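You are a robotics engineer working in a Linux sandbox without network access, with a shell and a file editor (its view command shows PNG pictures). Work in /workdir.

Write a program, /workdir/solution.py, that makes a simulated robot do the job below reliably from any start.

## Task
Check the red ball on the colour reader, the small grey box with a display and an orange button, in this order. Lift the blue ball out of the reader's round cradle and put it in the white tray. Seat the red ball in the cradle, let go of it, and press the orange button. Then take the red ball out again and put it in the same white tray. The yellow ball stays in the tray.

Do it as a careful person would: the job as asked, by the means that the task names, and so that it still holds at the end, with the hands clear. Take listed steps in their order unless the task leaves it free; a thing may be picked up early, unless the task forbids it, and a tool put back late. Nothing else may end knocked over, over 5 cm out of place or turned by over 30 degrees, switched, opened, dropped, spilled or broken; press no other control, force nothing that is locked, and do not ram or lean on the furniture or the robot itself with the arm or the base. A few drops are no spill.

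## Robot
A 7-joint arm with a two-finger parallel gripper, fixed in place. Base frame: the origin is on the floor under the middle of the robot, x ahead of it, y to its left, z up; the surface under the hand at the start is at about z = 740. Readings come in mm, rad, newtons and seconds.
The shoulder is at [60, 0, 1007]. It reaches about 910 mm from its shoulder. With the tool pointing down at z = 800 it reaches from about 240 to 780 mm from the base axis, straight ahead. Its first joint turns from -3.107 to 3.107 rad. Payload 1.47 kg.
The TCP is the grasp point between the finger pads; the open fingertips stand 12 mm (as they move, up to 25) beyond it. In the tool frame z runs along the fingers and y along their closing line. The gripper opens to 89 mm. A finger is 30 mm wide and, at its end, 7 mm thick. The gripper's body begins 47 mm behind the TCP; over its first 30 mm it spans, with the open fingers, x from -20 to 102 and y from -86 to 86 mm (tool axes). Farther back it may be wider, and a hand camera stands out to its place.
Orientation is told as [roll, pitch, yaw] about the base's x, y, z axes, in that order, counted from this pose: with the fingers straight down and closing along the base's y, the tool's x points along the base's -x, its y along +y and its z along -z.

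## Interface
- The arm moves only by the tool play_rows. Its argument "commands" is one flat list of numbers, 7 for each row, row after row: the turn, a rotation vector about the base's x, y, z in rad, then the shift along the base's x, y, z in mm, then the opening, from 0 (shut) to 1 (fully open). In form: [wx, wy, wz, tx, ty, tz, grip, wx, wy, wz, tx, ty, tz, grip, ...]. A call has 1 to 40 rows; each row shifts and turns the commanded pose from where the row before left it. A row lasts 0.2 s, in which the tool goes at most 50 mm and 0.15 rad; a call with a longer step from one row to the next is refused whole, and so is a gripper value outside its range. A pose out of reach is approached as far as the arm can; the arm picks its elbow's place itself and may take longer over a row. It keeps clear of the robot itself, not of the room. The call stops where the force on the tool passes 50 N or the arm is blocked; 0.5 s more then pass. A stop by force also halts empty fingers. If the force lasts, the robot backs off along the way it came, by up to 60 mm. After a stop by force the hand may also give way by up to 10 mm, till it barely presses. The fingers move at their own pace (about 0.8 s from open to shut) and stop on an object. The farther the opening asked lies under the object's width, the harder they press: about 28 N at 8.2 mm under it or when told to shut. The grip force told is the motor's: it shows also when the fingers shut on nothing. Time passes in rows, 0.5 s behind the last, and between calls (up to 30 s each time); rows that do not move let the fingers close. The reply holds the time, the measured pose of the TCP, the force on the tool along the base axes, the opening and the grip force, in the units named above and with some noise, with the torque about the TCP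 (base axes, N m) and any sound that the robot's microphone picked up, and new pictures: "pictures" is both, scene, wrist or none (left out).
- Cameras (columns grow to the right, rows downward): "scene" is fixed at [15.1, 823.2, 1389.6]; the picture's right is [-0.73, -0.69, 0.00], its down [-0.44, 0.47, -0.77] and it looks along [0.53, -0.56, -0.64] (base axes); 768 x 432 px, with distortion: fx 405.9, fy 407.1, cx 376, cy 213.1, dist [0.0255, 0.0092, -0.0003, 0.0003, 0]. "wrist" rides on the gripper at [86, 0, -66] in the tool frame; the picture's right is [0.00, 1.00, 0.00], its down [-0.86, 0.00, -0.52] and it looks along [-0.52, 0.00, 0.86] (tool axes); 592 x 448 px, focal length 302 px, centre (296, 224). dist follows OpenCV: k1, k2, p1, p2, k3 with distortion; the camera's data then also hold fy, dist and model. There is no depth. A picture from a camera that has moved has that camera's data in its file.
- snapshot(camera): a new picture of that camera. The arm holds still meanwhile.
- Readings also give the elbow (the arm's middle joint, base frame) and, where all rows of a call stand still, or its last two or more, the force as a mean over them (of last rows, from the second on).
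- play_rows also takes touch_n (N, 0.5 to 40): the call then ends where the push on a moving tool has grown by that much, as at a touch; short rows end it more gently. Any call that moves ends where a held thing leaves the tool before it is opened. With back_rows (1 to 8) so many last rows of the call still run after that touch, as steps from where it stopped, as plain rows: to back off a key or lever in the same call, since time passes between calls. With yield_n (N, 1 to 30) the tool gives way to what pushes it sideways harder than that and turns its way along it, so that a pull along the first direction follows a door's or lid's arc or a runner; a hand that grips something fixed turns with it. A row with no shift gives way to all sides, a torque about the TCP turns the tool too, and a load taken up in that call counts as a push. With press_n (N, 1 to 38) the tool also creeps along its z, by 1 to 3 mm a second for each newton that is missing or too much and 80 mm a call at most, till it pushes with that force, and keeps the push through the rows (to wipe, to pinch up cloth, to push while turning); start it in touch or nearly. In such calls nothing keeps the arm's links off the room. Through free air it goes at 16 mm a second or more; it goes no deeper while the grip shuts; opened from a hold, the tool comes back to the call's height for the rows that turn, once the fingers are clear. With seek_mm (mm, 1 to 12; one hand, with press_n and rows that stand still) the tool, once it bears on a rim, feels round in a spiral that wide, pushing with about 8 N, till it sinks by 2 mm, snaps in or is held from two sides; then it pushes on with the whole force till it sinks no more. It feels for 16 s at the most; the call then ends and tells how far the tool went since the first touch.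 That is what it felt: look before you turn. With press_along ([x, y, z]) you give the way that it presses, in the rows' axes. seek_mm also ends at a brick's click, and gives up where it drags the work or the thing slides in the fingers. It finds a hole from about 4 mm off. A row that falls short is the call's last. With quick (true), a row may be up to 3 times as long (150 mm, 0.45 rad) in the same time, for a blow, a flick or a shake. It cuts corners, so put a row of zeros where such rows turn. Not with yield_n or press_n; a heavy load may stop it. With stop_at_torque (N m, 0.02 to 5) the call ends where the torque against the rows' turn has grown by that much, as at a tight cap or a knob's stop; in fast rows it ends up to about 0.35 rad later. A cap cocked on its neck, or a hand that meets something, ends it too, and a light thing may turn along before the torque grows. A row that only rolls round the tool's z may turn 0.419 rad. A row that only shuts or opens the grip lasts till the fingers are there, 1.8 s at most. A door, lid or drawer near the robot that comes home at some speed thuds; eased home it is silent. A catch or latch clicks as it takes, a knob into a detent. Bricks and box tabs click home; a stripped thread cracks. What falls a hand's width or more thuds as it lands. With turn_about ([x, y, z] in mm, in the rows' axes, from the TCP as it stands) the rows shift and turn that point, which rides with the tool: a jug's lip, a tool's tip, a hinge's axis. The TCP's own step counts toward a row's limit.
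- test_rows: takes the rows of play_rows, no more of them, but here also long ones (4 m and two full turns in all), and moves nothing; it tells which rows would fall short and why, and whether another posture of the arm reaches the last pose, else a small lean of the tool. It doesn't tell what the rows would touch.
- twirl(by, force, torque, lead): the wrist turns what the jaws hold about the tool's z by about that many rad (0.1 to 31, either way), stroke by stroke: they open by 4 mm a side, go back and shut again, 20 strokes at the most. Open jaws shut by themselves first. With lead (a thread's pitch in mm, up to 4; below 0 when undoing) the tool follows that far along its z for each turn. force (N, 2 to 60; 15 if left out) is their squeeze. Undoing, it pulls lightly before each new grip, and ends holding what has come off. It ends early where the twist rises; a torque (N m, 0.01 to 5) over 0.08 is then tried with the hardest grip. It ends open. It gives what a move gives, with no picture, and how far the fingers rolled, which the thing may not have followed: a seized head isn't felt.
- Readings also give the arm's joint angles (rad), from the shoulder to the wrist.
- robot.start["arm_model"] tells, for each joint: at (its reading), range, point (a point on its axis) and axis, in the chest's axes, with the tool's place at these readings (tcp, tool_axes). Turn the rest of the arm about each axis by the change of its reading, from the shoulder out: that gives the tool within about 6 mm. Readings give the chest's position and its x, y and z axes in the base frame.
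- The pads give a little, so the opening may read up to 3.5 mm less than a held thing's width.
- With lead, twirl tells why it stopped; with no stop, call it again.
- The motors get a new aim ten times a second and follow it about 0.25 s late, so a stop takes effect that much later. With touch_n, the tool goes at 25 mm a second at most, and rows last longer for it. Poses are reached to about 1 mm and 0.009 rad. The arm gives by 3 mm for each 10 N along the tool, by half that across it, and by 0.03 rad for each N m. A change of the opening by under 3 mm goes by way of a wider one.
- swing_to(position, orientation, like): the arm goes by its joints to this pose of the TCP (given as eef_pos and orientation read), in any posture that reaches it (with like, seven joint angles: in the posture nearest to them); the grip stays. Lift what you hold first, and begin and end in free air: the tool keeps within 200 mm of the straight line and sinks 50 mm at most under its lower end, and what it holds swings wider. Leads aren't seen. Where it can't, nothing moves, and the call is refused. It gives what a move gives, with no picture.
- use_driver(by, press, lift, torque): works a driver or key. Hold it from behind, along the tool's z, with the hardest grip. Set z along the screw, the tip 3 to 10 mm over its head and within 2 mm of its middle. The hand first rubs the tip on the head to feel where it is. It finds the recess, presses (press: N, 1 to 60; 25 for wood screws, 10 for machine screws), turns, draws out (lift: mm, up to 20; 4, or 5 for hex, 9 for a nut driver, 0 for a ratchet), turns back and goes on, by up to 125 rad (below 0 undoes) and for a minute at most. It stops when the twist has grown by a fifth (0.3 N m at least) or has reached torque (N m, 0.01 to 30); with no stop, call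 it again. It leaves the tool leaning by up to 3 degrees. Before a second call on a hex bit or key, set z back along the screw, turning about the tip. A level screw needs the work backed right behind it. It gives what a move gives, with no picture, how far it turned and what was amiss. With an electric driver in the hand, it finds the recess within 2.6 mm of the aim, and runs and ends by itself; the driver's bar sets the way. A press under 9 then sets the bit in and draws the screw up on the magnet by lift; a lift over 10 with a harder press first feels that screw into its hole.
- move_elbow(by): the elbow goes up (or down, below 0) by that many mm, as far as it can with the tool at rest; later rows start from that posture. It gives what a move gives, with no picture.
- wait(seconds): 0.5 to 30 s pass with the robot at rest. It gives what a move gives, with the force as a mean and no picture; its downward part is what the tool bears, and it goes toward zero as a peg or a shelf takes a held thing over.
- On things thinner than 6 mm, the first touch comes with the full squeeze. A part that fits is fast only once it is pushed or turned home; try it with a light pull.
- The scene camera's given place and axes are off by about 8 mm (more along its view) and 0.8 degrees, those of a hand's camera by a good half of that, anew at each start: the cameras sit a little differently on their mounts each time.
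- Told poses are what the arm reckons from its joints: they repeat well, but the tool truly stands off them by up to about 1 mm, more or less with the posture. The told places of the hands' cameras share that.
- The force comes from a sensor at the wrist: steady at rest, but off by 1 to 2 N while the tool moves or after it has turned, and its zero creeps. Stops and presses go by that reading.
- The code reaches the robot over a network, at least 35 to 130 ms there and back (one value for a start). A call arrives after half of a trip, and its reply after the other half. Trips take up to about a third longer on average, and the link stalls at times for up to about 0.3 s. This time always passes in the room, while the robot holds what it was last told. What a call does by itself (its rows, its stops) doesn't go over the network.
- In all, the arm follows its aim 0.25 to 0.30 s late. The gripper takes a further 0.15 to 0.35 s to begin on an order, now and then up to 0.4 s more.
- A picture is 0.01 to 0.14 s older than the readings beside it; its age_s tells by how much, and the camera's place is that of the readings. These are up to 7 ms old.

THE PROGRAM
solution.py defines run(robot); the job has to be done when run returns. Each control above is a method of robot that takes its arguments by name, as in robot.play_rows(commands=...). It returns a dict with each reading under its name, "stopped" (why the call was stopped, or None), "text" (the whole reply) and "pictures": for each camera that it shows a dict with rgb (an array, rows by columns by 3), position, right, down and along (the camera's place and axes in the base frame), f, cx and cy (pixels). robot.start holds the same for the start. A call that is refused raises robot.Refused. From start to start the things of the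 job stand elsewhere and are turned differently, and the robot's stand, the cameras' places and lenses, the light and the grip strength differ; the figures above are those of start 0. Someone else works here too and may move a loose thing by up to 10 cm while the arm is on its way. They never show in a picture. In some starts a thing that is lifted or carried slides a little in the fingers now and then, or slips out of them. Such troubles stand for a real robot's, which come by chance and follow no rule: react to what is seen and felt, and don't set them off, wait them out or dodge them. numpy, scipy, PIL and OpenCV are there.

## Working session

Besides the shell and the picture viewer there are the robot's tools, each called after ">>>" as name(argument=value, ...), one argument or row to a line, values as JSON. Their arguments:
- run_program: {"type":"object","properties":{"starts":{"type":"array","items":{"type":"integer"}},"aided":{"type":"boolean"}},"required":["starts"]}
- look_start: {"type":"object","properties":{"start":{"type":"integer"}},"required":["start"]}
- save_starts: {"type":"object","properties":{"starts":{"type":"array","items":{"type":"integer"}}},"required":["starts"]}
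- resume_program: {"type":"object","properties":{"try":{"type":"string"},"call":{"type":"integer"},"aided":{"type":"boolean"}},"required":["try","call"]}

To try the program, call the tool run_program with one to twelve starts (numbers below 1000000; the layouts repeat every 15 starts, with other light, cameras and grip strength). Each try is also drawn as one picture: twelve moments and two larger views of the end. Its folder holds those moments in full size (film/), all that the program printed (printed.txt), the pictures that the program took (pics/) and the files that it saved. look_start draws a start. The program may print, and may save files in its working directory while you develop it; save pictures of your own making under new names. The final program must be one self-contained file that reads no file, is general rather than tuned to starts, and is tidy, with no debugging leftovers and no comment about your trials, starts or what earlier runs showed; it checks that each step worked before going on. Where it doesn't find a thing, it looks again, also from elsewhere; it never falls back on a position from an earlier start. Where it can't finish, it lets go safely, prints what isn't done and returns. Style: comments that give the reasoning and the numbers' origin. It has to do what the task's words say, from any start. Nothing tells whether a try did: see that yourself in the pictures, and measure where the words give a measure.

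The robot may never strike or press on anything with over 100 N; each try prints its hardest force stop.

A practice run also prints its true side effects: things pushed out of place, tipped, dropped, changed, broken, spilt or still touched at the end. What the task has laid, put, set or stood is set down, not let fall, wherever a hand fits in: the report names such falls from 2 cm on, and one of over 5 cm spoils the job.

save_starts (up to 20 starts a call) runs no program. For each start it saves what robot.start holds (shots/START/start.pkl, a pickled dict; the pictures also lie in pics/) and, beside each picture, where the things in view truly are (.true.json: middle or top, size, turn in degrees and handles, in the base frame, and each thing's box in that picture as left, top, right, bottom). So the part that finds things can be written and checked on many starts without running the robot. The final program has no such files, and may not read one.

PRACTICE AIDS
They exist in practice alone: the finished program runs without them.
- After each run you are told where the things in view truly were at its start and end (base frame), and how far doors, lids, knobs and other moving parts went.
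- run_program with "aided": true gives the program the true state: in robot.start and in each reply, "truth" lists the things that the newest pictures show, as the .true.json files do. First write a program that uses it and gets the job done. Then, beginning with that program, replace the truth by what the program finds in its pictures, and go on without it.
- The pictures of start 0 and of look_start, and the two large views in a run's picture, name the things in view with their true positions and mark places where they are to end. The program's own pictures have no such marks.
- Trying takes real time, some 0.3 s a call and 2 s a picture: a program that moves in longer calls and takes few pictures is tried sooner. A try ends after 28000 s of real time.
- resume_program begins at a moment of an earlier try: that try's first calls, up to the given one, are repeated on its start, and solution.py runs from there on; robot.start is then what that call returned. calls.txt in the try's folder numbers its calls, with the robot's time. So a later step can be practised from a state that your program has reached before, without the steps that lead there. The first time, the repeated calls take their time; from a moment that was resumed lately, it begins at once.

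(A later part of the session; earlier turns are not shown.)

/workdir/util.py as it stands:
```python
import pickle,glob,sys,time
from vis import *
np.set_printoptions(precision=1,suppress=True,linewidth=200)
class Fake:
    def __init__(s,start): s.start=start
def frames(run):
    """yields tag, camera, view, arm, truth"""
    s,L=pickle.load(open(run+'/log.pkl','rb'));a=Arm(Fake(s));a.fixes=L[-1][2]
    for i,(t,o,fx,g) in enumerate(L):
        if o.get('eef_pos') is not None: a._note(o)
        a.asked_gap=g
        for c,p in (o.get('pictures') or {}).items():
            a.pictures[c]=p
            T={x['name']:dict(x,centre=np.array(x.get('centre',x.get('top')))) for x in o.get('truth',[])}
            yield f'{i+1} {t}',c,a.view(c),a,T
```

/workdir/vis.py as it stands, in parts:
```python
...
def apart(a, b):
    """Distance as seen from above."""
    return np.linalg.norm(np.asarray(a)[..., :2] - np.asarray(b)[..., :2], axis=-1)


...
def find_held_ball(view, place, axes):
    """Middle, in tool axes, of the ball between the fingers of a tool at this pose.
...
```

>>> run_program(
  starts=[2,5,8,9,10,12,13,14],
  aided=true,
)

```text
start 2: the program ran to its end; ended at 101 s after 59 calls; force stops 0; side effects: none; picture: runs/010_start2/film.png
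truly, at the start (base frame, mm): blue ball middle [516.0, 262.0, 788.0], turned -45.0 degrees; balls tray top [415.0, 526.0, 743.0], turned -41.0 degrees; red ball middle [663.0, 143.0, 766.0], turned -45.0 degrees; colour reader cradle top [516.0, 262.0, 762.0], turned -45.0 degrees; read button middle [492.0, 193.0, 764.0], slid to -0.0 (shut 0.0, open 2.0); main keyboard first control key middle [641.0, -23.0, 757.0], slid to -0.0 (shut 0.0, open 4.0); main keyboard first shift key middle [658.0, -11.0, 757.0], slid to -0.0 (shut 0.0, open 4.0); main keyboard first system key middle [662.0, -34.0, 757.0], slid to -0.0 (shut 0.0, open 4.0); main keyboard caps lock key middle [663.0, 8.0, 757.0], slid to -0.0 (shut 0.0, open 4.0); main keyboard tab key middle [670.0, 26.0, 757.0], slid to -0.0 (shut 0.0, open 4.0); main keyboard first alt key middle [682.0, -46.0, 757.0], slid to -0.0 (shut 0.0, open 4.0); main keyboard letter z key middle [685.0, -26.0, 757.0], slid to -0.0 (shut 0.0, open 4.0); main keyboard grave key middle [676.0, 45.0, 757.0], slid to -0.0 (shut 0.0, open 4.0); main keyboard letter a key middle [686.0, -4.0, 757.0], slid to -0.0 (shut 0.0, open 4.0); main keyboard letter q key middle [691.0, 15.0, 757.0], slid to -0.0 (shut 0.0, open 4.0); main keyboard digit one key middle [692.0, 36.0, 757.0], slid to -0.0 (shut 0.0, open 4.0)
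truly, at the end (base frame, mm): blue ball middle [409.0, 513.0, 770.0], turned -62.0 degrees; balls tray top [415.0, 526.0, 743.0], turned -41.0 degrees; red ball middle [369.0, 565.0, 770.0], turned 86.0 degrees; colour reader cradle top [516.0, 262.0, 762.0], turned -45.0 degrees; read button middle [492.0, 193.0, 764.0], slid to -0.0 (shut 0.0, open 2.0); yellow ball middle [476.0, 495.0, 770.0], turned -41.0 degrees; balls tray middle [415.0, 526.0, 757.0], turned -41.0 degrees; colour reader middle [507.0, 253.0, 777.0], turned -45.0 degrees; spare keyboard space key middle [703.0, 586.0, 794.0], slid to -0.0 (shut 0.0, open 4.0); spare mouse middle [699.0, 443.0, 758.0], turned -129.0 degrees; spare monitor screen middle [750.0, 514.0, 1083.0], turned to -0.0 degrees (shut 0.0, open 14.0); spare mouse second button middle [711.0, 414.0, 764.0], slid to -0.0 (shut 0.0, open 1.0); spare mouse wheel middle [721.0, 425.0, 764.0], turned to -0.0 degrees (shut 0.0, open 360.0); spare keyboard second alt key middle [745.0, 531.0, 794.0], slid to -0.0 (shut 0.0, open 4.0); spare mouse main button middle [730.0, 437.0, 764.0], slid to -0.0 (shut 0.0, open 1.0); spare keyboard slash key middle [766.0, 514.0, 811.0], slid to -0.0 (shut 0.0, open 4.0)
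truly, parts that move: read button slides from 0 (shut) to 2 (open) mm: -0 at the start, -0 to 1.5 on the way, -0 at the end; main keyboard first control key slides from 0 (shut) to 4 (open) mm: -0 at the start, -0 to -0 on the way, -0 at the end; main keyboard first shift key slides from 0 (shut) to 4 (open) mm: -0 at the start, -0 to -0 on the way, -0 at the end; main keyboard first system key slides from 0 (shut) to 4 (open) mm: -0 at the start, -0 to -0 on the way, -0 at the end; main keyboard caps lock key slides from 0 (shut) to 4 (open) mm: -0 at the start, -0 to -0 on the way, -0 at the end; main keyboard tab key slides from 0 (shut) to 4 (open) mm: -0 at the start, -0 to -0 on the way, -0 at the end; main keyboard first alt key slides from 0 (shut) to 4 (open) mm: -0 at the start, -0 to -0 on the way, -0 at the end; main keyboard letter z key slides from 0 (shut) to 4 (open) mm: -0 at the start, -0 to -0 on the way, -0 at the end
The reader shows RED.
Done: the red ball was checked and lies in the tray with the blue and the yellow one.

start 5: the program ran to its end; ended at 108 s after 60 calls; force stops 0; side effects: none; picture: runs/010_start5/film.png
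truly, at the start (base frame, mm): blue ball middle [551.0, 368.0, 788.0], turned -45.0 degrees; balls tray top [370.0, 622.0, 743.0], turned -13.0 degrees; red ball middle [699.0, 249.0, 766.0], turned -45.0 degrees; colour reader cradle top [551.0, 368.0, 762.0], turned -45.0 degrees; read button middle [527.0, 299.0, 764.0], slid to -0.0 (shut 0.0, open 2.0); main keyboard first control key middle [676.0, 83.0, 757.0], slid to -0.0 (shut 0.0, open 4.0); main keyboard first system key middle [697.0, 72.0, 757.0], slid to -0.0 (shut 0.0, open 4.0); main keyboard first shift key middle [694.0, 95.0, 757.0], slid to -0.0 (shut 0.0, open 4.0); main keyboard first alt key middle [718.0, 60.0, 757.0], slid to -0.0 (shut 0.0, open 4.0); main keyboard caps lock key middle [699.0, 114.0, 757.0], slid to -0.0 (shut 0.0, open 4.0); main keyboard letter z key middle [721.0, 80.0, 757.0], slid to -0.0 (shut 0.0, open 4.0); main keyboard letter a key middle [722.0, 102.0, 757.0], slid to -0.0 (shut 0.0, open 4.0); main keyboard letter x key middle [737.0, 71.0, 757.0], slid to -0.0 (shut 0.0, open 4.0); main keyboard tab key middle [706.0, 132.0, 757.0], slid to -0.0 (shut 0.0, open 4.0); main keyboard letter s key middle [738.0, 92.0, 757.0], slid to -0.0 (shut 0.0, open 4.0); main keyboard letter c key middle [754.0, 62.0, 757.0], slid to -0.0 (shut 0.0, open 4.0)
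truly, at the end (base frame, mm): blue ball middle [374.0, 617.0, 770.0], turned -47.0 degrees; balls tray top [370.0, 623.0, 743.0], turned -13.0 degrees; red ball middle [313.0, 636.0, 770.0], turned -40.0 degrees; colour reader cradle top [552.0, 368.0, 762.0], turned -45.0 degrees; read button middle [528.0, 299.0, 764.0], slid to -0.0 (shut 0.0, open 2.0); yellow ball middle [439.0, 626.0, 770.0], turned -13.0 degrees; balls tray middle [370.0, 623.0, 757.0], turned -13.0 degrees; link lead second plug middle [279.0, 866.0, 744.0], turned -152.0 degrees; colour reader middle [543.0, 360.0, 777.0], turned -45.0 degrees; spare mouse middle [735.0, 549.0, 758.0], turned -129.0 degrees; spare mouse second button middle [747.0, 520.0, 764.0], slid to -0.0 (shut 0.0, open 1.0); spare monitor screen middle [785.0, 620.0, 1083.0], turned to -0.0 degrees (shut 0.0, open 14.0); spare mouse wheel middle [756.0, 531.0, 764.0], turned to -0.0 degrees (shut 0.0, open 360.0)
truly, parts that move: read button slides from 0 (shut) to 2 (open) mm: -0 at the start, -0 to 1.5 on the way, -0 at the end; main keyboard first control key slides from 0 (shut) to 4 (open) mm: -0 at the start, -0 to -0 on the way, -0 at the end; main keyboard first system key slides from 0 (shut) to 4 (open) mm: -0 at the start, -0 to -0 on the way, -0 at the end; main keyboard first shift key slides from 0 (shut) to 4 (open) mm: -0 at the start, -0 to -0 on the way, -0 at the end; main keyboard first alt key slides from 0 (shut) to 4 (open) mm: -0 at the start, -0 to -0 on the way, -0 at the end; main keyboard caps lock key slides from 0 (shut) to 4 (open) mm: -0 at the start, -0 to -0 on the way, -0 at the end; main keyboard letter z key slides from 0 (shut) to 4 (open) mm: -0 at the start, -0 to -0 on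 the way, -0 at the end; main keyboard letter a key slides from 0 (shut) to 4 (open) mm: -0 at the start, -0 to -0 on the way, -0 at the end
The reader shows RED.
Done: the red ball was checked and lies in the tray with the blue and the yellow one.

start 8: the program ran to its end; ended at 105 s after 60 calls; force stops 0; side effects: none; picture: runs/010_start8/film.png
truly, at the start (base frame, mm): blue ball middle [481.0, 297.0, 788.0], turned -45.0 degrees; balls tray top [238.0, 482.0, 743.0], turned 61.0 degrees; red ball middle [628.0, 178.0, 766.0], turned -45.0 degrees; colour reader cradle top [481.0, 297.0, 762.0], turned -45.0 degrees; read button middle [457.0, 228.0, 764.0], slid to -0.0 (shut 0.0, open 2.0); colour reader middle [472.0, 288.0, 777.0], turned -45.0 degrees; main keyboard first control key middle [605.0, 13.0, 757.0], slid to -0.0 (shut 0.0, open 4.0); main keyboard first shift key middle [623.0, 25.0, 757.0], slid to -0.0 (shut 0.0, open 4.0); main keyboard caps lock key middle [628.0, 44.0, 757.0], slid to -0.0 (shut 0.0, open 4.0); main keyboard tab key middle [635.0, 61.0, 757.0], slid to -0.0 (shut 0.0, open 4.0); main keyboard grave key middle [640.0, 80.0, 757.0], slid to -0.0 (shut 0.0, open 4.0); main keyboard first system key middle [626.0, 1.0, 757.0], slid to -0.0 (shut 0.0, open 4.0); main keyboard escape key middle [653.0, 104.0, 757.0], slid to -0.0 (shut 0.0, open 4.0); main keyboard digit one key middle [657.0, 71.0, 757.0], slid to -0.0 (shut 0.0, open 4.0); main keyboard letter a key middle [651.0, 31.0, 757.0], slid to -0.0 (shut 0.0, open 4.0); main keyboard letter q key middle [656.0, 50.0, 757.0], slid to -0.0 (shut 0.0, open 4.0)
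truly, at the end (base frame, mm): blue ball middle [208.0, 429.0, 770.0], turned -40.0 degrees; balls tray top [238.0, 482.0, 743.0], turned 61.0 degrees; red ball middle [240.0, 486.0, 770.0], turned 14.0 degrees; read button middle [457.0, 228.0, 764.0], slid to -0.0 (shut 0.0, open 2.0); yellow ball middle [255.0, 548.0, 770.0], turned 61.0 degrees; balls tray middle [238.0, 482.0, 757.0], turned 61.0 degrees; colour reader middle [472.0, 288.0, 777.0], turned -45.0 degrees; link lead second plug middle [209.0, 795.0, 744.0], turned -152.0 degrees
truly, parts that move: read button slides from 0 (shut) to 2 (open) mm: -0 at the start, -0 to 1.5 on the way, -0 at the end; main keyboard first control key slides from 0 (shut) to 4 (open) mm: -0 at the start, -0 to -0 on the way, -0 at the end; main keyboard first shift key slides from 0 (shut) to 4 (open) mm: -0 at the start, -0 to -0 on the way, -0 at the end; main keyboard caps lock key slides from 0 (shut) to 4 (open) mm: -0 at the start, -0 to -0 on the way, -0 at the end; main keyboard tab key slides from 0 (shut) to 4 (open) mm: -0 at the start, -0 to -0 on the way, -0 at the end; main keyboard grave key slides from 0 (shut) to 4 (open) mm: -0 at the start, -0 to -0 on the way, -0 at the end; main keyboard first system key slides from 0 (shut) to 4 (open) mm: -0 at the start, -0 to -0 on the way, -0 at the end; main keyboard escape key slides from 0 (shut) to 4 (open) mm: -0 at the start, -0 to -0 on the way, -0 at the end
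The reader shows RED.
Done: the red ball was checked and lies in the tray with the blue and the yellow one.

start 9: the program ran to its end; ended at 99 s after 60 calls; force stops 0; side effects: none; picture: runs/010_start9/film.png
truly, at the start (base frame, mm): blue ball middle [551.0, 368.0, 788.0], turned -45.0 degrees; balls tray top [335.0, 481.0, 743.0], turned 117.0 degrees; red ball middle [699.0, 249.0, 766.0], turned -45.0 degrees; colour reader cradle top [551.0, 368.0, 762.0], turned -45.0 degrees; read button middle [527.0, 299.0, 764.0], slid to -0.0 (shut 0.0, open 2.0); yellow ball middle [289.0, 532.0, 770.0], turned 117.0 degrees; balls tray middle [335.0, 481.0, 757.0], turned 117.0 degrees
truly, at the end (base frame, mm): blue ball middle [342.0, 490.0, 770.0], turned -93.0 degrees; balls tray top [335.0, 481.0, 743.0], turned 117.0 degrees; red ball middle [362.0, 428.0, 770.0], turned 63.0 degrees; colour reader cradle top [552.0, 368.0, 762.0], turned -45.0 degrees; read button middle [528.0, 299.0, 764.0], slid to -0.0 (shut 0.0, open 2.0); yellow ball middle [289.0, 532.0, 770.0], turned 117.0 degrees; balls tray middle [335.0, 481.0, 757.0], turned 117.0 degrees; colour reader middle [543.0, 359.0, 777.0], turned -45.0 degrees
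truly, parts that move: read button slides from 0 (shut) to 2 (open) mm: -0 at the start, -0 to 1.6 on the way, -0 at the end; spare mouse second button slides from 0 (shut) to 1 (open) mm: -0 at the start, -0 to -0 on the way, -0 at the end; main keyboard escape key slides from 0 (shut) to 4 (open) mm: -0 at the start, -0 to -0 on the way, -0 at the end; main keyboard grave key slides from 0 (shut) to 4 (open) mm: -0 at the start, -0 to -0 on the way, -0 at the end; spare mouse wheel turns from 0 (shut) to 360 (open) degrees: -0 at the start, -0 to -0 on the way, -0 at the end; main keyboard tab key slides from 0 (shut) to 4 (open) mm: -0 at the start, -0 to -0 on the way, -0 at the end; spare mouse main button slides from 0 (shut) to 1 (open) mm: -0 at the start, -0 to -0 on the way, -0 at the end; main keyboard digit one key slides from 0 (shut) to 4 (open) mm: -0 at the start, -0 to -0 on the way, -0 at the end
The reader shows RED.
Done: the red ball was checked and lies in the tray with the blue and the yellow one.

start 10: the program ran to its end; ended at 113 s after 63 calls; force stops 0; side effects: none; picture: runs/010_start10/film.png
truly, at the start (base frame, mm): blue ball middle [552.0, 297.0, 788.0], turned -45.0 degrees; balls tray top [320.0, 429.0, 743.0], turned 132.0 degrees; red ball middle [699.0, 178.0, 766.0], turned -45.0 degrees; colour reader cradle top [552.0, 297.0, 762.0], turned -45.0 degrees; read button middle [528.0, 228.0, 764.0], slid to -0.0 (shut 0.0, open 2.0); main keyboard first control key middle [676.0, 12.0, 757.0], slid to -0.0 (shut 0.0, open 4.0); main keyboard first system key middle [697.0, 1.0, 757.0], slid to -0.0 (shut 0.0, open 4.0); main keyboard first shift key middle [694.0, 24.0, 757.0], slid to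 -0.0 (shut 0.0, open 4.0); main keyboard caps lock key middle [699.0, 43.0, 757.0], slid to -0.0 (shut 0.0, open 4.0)
truly, at the end (base frame, mm): blue ball middle [321.0, 436.0, 770.0], turned -86.0 degrees; balls tray top [320.0, 429.0, 743.0], turned 132.0 degrees; red ball middle [359.0, 385.0, 770.0], turned 81.0 degrees; colour reader cradle top [552.0, 297.0, 762.0], turned -45.0 degrees; read button middle [528.0, 228.0, 764.0], slid to -0.0 (shut 0.0, open 2.0); yellow ball middle [263.0, 467.0, 770.0], turned 132.0 degrees; balls tray middle [320.0, 429.0, 757.0], turned 132.0 degrees; colour reader middle [543.0, 288.0, 777.0], turned -45.0 degrees; link lead second plug middle [280.0, 795.0, 744.0], turned -152.0 degrees
truly, parts that move: read button slides from 0 (shut) to 2 (open) mm: -0 at the start, -0 to 1.5 on the way, -0 at the end; main keyboard first control key slides from 0 (shut) to 4 (open) mm: -0 at the start, -0 to -0 on the way, -0 at the end; main keyboard first system key slides from 0 (shut) to 4 (open) mm: -0 at the start, -0 to -0 on the way, -0 at the end; main keyboard first shift key slides from 0 (shut) to 4 (open) mm: -0 at the start, -0 to -0 on the way, -0 at the end; main keyboard caps lock key slides from 0 (shut) to 4 (open) mm: -0 at the start, -0 to -0 on the way, -0 at the end; spare mouse second button slides from 0 (shut) to 1 (open) mm: -0 at the start, -0 to -0 on the way, -0 at the end; spare mouse wheel turns from 0 (shut) to 360 (open) degrees: -0 at the start, -0 to -0 on the way, -0 at the end; spare mouse main button slides from 0 (shut) to 1 (open) mm: -0 at the start, -0 to -0 on the way, -0 at the end
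The reader shows RED.
Done: the red ball was checked and lies in the tray with the blue and the yellow one.

start 12: the program ran to its end; ended at 108 s after 59 calls; force stops 0; side effects: none; picture: runs/010_start12/film.png
truly, at the start (base frame, mm): blue ball middle [587.0, 262.0, 788.0], turned -45.0 degrees; balls tray top [285.0, 540.0, 743.0], turned -165.0 degrees; red ball middle [734.0, 143.0, 766.0], turned -45.0 degrees; colour reader cradle top [587.0, 262.0, 762.0], turned -45.0 degrees; read button middle [563.0, 193.0, 764.0], slid to -0.0 (shut 0.0, open 2.0); colour reader middle [578.0, 253.0, 777.0], turned -45.0 degrees; yellow ball middle [226.0, 506.0, 770.0], turned -165.0 degrees; balls tray middle [285.0, 540.0, 757.0], turned -165.0 degrees
truly, at the end (base frame, mm): blue ball middle [279.0, 543.0, 770.0], turned -26.0 degrees; balls tray top [285.0, 540.0, 743.0], turned -165.0 degrees; red ball middle [343.0, 558.0, 770.0], turned -6.0 degrees; colour reader cradle top [587.0, 262.0, 762.0], turned -45.0 degrees; yellow ball middle [226.0, 506.0, 770.0], turned -165.0 degrees; balls tray middle [285.0, 540.0, 757.0], turned -165.0 degrees; colour reader middle [578.0, 253.0, 777.0], turned -45.0 degrees
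truly, parts that move: read button slides from 0 (shut) to 2 (open) mm: -0 at the start, -0 to 1.5 on the way, -0 at the end; spare mouse second button slides from 0 (shut) to 1 (open) mm: -0 at the start, -0 to -0 on the way, -0 at the end; spare mouse wheel turns from 0 (shut) to 360 (open) degrees: -0 at the start, -0 to -0 on the way, -0 at the end; main keyboard escape key slides from 0 (shut) to 4 (open) mm: -0 at the start, -0 to -0 on the way, -0 at the end; spare mouse main button slides from 0 (shut) to 1 (open) mm: -0 at the start, -0 to -0 on the way, -0 at the end; main keyboard grave key slides from 0 (shut) to 4 (open) mm: -0 at the start, -0 to -0 on the way, -0 at the end; main keyboard tab key slides from 0 (shut) to 4 (open) mm: -0 at the start, -0 to -0 on the way, -0 at the end; main keyboard digit one key slides from 0 (shut) to 4 (open) mm: -0 at the start, -0 to -0 on the way, -0 at the end
The reader shows RED.
Done: the red ball was checked and lies in the tray with the blue and the yellow one.

start 13: the program ran to its end; ended at 97 s after 59 calls; force stops 0; side effects: none; picture: runs/010_start13/film.png
truly, at the start (base frame, mm): blue ball middle [516.0, 262.0, 788.0], turned -45.0 degrees; balls tray top [369.0, 464.0, 743.0], turned -124.0 degrees; red ball middle [663.0, 143.0, 766.0], turned -45.0 degrees; colour reader cradle top [516.0, 262.0, 762.0], turned -45.0 degrees; read button middle [492.0, 193.0, 764.0], slid to -0.0 (shut 0.0, open 2.0); colour reader middle [507.0, 253.0, 777.0], turned -45.0 degrees; yellow ball middle [347.0, 399.0, 770.0], turned -124.0 degrees; balls tray middle [369.0, 464.0, 757.0], turned -124.0 degrees; spare monitor screen middle [750.0, 514.0, 1083.0], turned to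 -0.0 degrees (shut 0.0, open 14.0); spare mouse second button middle [711.0, 414.0, 764.0], slid to -0.0 (shut 0.0, open 1.0); spare mouse middle [699.0, 443.0, 758.0], turned -129.0 degrees; spare mouse wheel middle [721.0, 425.0, 764.0], turned to -0.0 degrees (shut 0.0, open 360.0); programming lead square plug middle [737.0, 348.0, 745.0], turned 138.0 degrees; spare mouse main button middle [730.0, 437.0, 764.0], slid to -0.0 (shut 0.0, open 1.0); main keyboard escape key middle [688.0, 68.0, 757.0], slid to -0.0 (shut 0.0, open 4.0); main keyboard grave key middle [676.0, 45.0, 757.0], slid to -0.0 (shut 0.0, open 4.0)
truly, at the end (base frame, mm): blue ball middle [362.0, 462.0, 770.0], turned 15.0 degrees; balls tray top [369.0, 464.0, 743.0], turned -124.0 degrees; red ball middle [402.0, 512.0, 770.0], turned -93.0 degrees; colour reader cradle top [516.0, 262.0, 762.0], turned -45.0 degrees; read button middle [492.0, 193.0, 764.0], slid to -0.0 (shut 0.0, open 2.0); yellow ball middle [347.0, 399.0, 770.0], turned -124.0 degrees; balls tray middle [369.0, 464.0, 757.0], turned -124.0 degrees; colour reader middle [507.0, 253.0, 777.0], turned -45.0 degrees; link lead second plug middle [244.0, 759.0, 744.0], turned -152.0 degrees; spare mouse middle [699.0, 443.0, 758.0], turned -129.0 degrees; spare keyboard first system key middle [647.0, 659.0, 794.0], slid to -0.0 (shut 0.0, open 4.0); spare keyboard first control key middle [632.0, 678.0, 794.0], slid to -0.0 (shut 0.0, open 4.0); spare keyboard first alt key middle [661.0, 640.0, 794.0], slid to -0.0 (shut 0.0, open 4.0); spare keyboard letter x key middle [673.0, 635.0, 811.0], slid to -0.0 (shut 0.0, open 4.0); spare mouse second button middle [711.0, 414.0, 764.0], slid to -0.0 (shut 0.0, open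 1.0); spare keyboard space key middle [703.0, 586.0, 794.0], slid to -0.0 (shut 0.0, open 4.0)
truly, parts that move: read button slides from 0 (shut) to 2 (open) mm: -0 at the start, -0 to 1.5 on the way, -0 at the end; spare monitor screen turns from 0 (shut) to 14 (open) degrees: -0 at the start, -0 to -0 on the way, -0 at the end; spare mouse second button slides from 0 (shut) to 1 (open) mm: -0 at the start, -0 to -0 on the way, -0 at the end; spare mouse wheel turns from 0 (shut) to 360 (open) degrees: -0 at the start, -0 to -0 on the way, -0 at the end; spare mouse main button slides from 0 (shut) to 1 (open) mm: -0 at the start, -0 to -0 on the way, -0 at the end; main keyboard escape key slides from 0 (shut) to 4 (open) mm: -0 at the start, -0 to -0 on the way, -0 at the end; main keyboard grave key slides from 0 (shut) to 4 (open) mm: -0 at the start, -0 to -0 on the way, -0 at the end; main keyboard tab key slides from 0 (shut) to 4 (open) mm: -0 at the start, -0 to -0 on the way, -0 at the end
The reader shows RED.
Done: the red ball was checked and lies in the tray with the blue and the yellow one.

start 14: the program ran to its end; ended at 107 s after 60 calls; force stops 0; side effects: none; picture: runs/010_start14/film.png
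truly, at the start (base frame, mm): blue ball middle [622.0, 297.0, 788.0], turned -45.0 degrees; balls tray top [384.0, 490.0, 743.0], turned -139.0 degrees; red ball middle [769.0, 178.0, 766.0], turned -45.0 degrees; colour reader cradle top [622.0, 297.0, 762.0], turned -45.0 degrees; read button middle [598.0, 228.0, 764.0], slid to -0.0 (shut 0.0, open 2.0); yellow ball middle [346.0, 433.0, 770.0], turned -139.0 degrees; balls tray middle [384.0, 490.0, 757.0], turned -139.0 degrees
truly, at the end (base frame, mm): blue ball middle [376.0, 489.0, 770.0], turned -2.0 degrees; balls tray top [384.0, 490.0, 743.0], turned -139.0 degrees; red ball middle [429.0, 529.0, 770.0], turned -72.0 degrees; read button middle [599.0, 228.0, 764.0], slid to -0.0 (shut 0.0, open 2.0); yellow ball middle [346.0, 433.0, 770.0], turned -139.0 degrees; balls tray middle [384.0, 490.0, 757.0], turned -139.0 degrees; colour reader middle [614.0, 289.0, 777.0], turned -45.0 degrees
truly, parts that move: read button slides from 0 (shut) to 2 (open) mm: -0 at the start, -0 to 1.5 on the way, -0 at the end; spare mouse second button slides from 0 (shut) to 1 (open) mm: -0 at the start, -0 to -0 on the way, -0 at the end; main keyboard escape key slides from 0 (shut) to 4 (open) mm: -0 at the start, -0 to -0 on the way, -0 at the end; main keyboard grave key slides from 0 (shut) to 4 (open) mm: -0 at the start, -0 to -0 on the way, -0 at the end; spare mouse main button slides from 0 (shut) to 1 (open) mm: -0 at the start, -0 to -0 on the way, -0 at the end; main keyboard tab key slides from 0 (shut) to 4 (open) mm: -0 at the start, -0 to -0 on the way, -0 at the end; main keyboard digit one key slides from 0 (shut) to 4 (open) mm: -0 at the start, -0 to -0 on the way, -0 at the end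; main keyboard function one key slides from 0 (shut) to 4 (open) mm: -0 at the start, -0 to -0 on the way, -0 at the end
The reader shows RED.
Done: the red ball was checked and lies in the tray with the blue and the yellow one.
```

```bash
cd /workdir && cat > an.py <<'E'
from util import *
for run in sorted(glob.glob(sys.argv[1])):
    out=[];last={}
    for t,c,v,a,T in frames(run):
        if c=='scene' or 'views' in t: out.append(f"[{t.replace('view<','')[:40]} {c}]")
        if a.holding and c=='wrist':
            m=find_held_ball(v,a.place,a.axes)
            if np.linalg.norm(m-[0,0,11])>3: out.append(f'slid@{t.split()[0]}{m}')
        for n,x in T.items():
            if n in('red ball','blue ball','yellow ball','colour reader cradle'):
                held=np.linalg.norm(x['centre']-a.place)<30
                if n in last and not held and not last[n][1] and apart(x['centre'],last[n][0])>2.5: out.append(f"{n} moved@{t.split()[0]} {apart(x['centre'],last[n][0]):.0f}")
                last[n]=(x['centre'],held)
    print(run[5:],*out)
E
python3 an.py 'runs/010*'; python3 an.py 'runs/009*'
```

```text
010_start10 [54 check_tray<put_in_tray scene] [56 look_from<views<locate_tray<check_tra wrist]
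010_start12
010_start13
010_start14 slid@18[2. 0. 3.] slid@33[0. 0. 7.] slid@54[1. 0. 7.]
010_start2
010_start5 [54 check_tray<put_in_tray scene]
010_start8 [19 check_tray<put_in_tray scene]
010_start9 slid@32[1. 0. 8.] slid@53[1. 0. 4.] [54 check_tray<put_in_tray scene]
009_start7 slid@53[3. 0. 9.]
```

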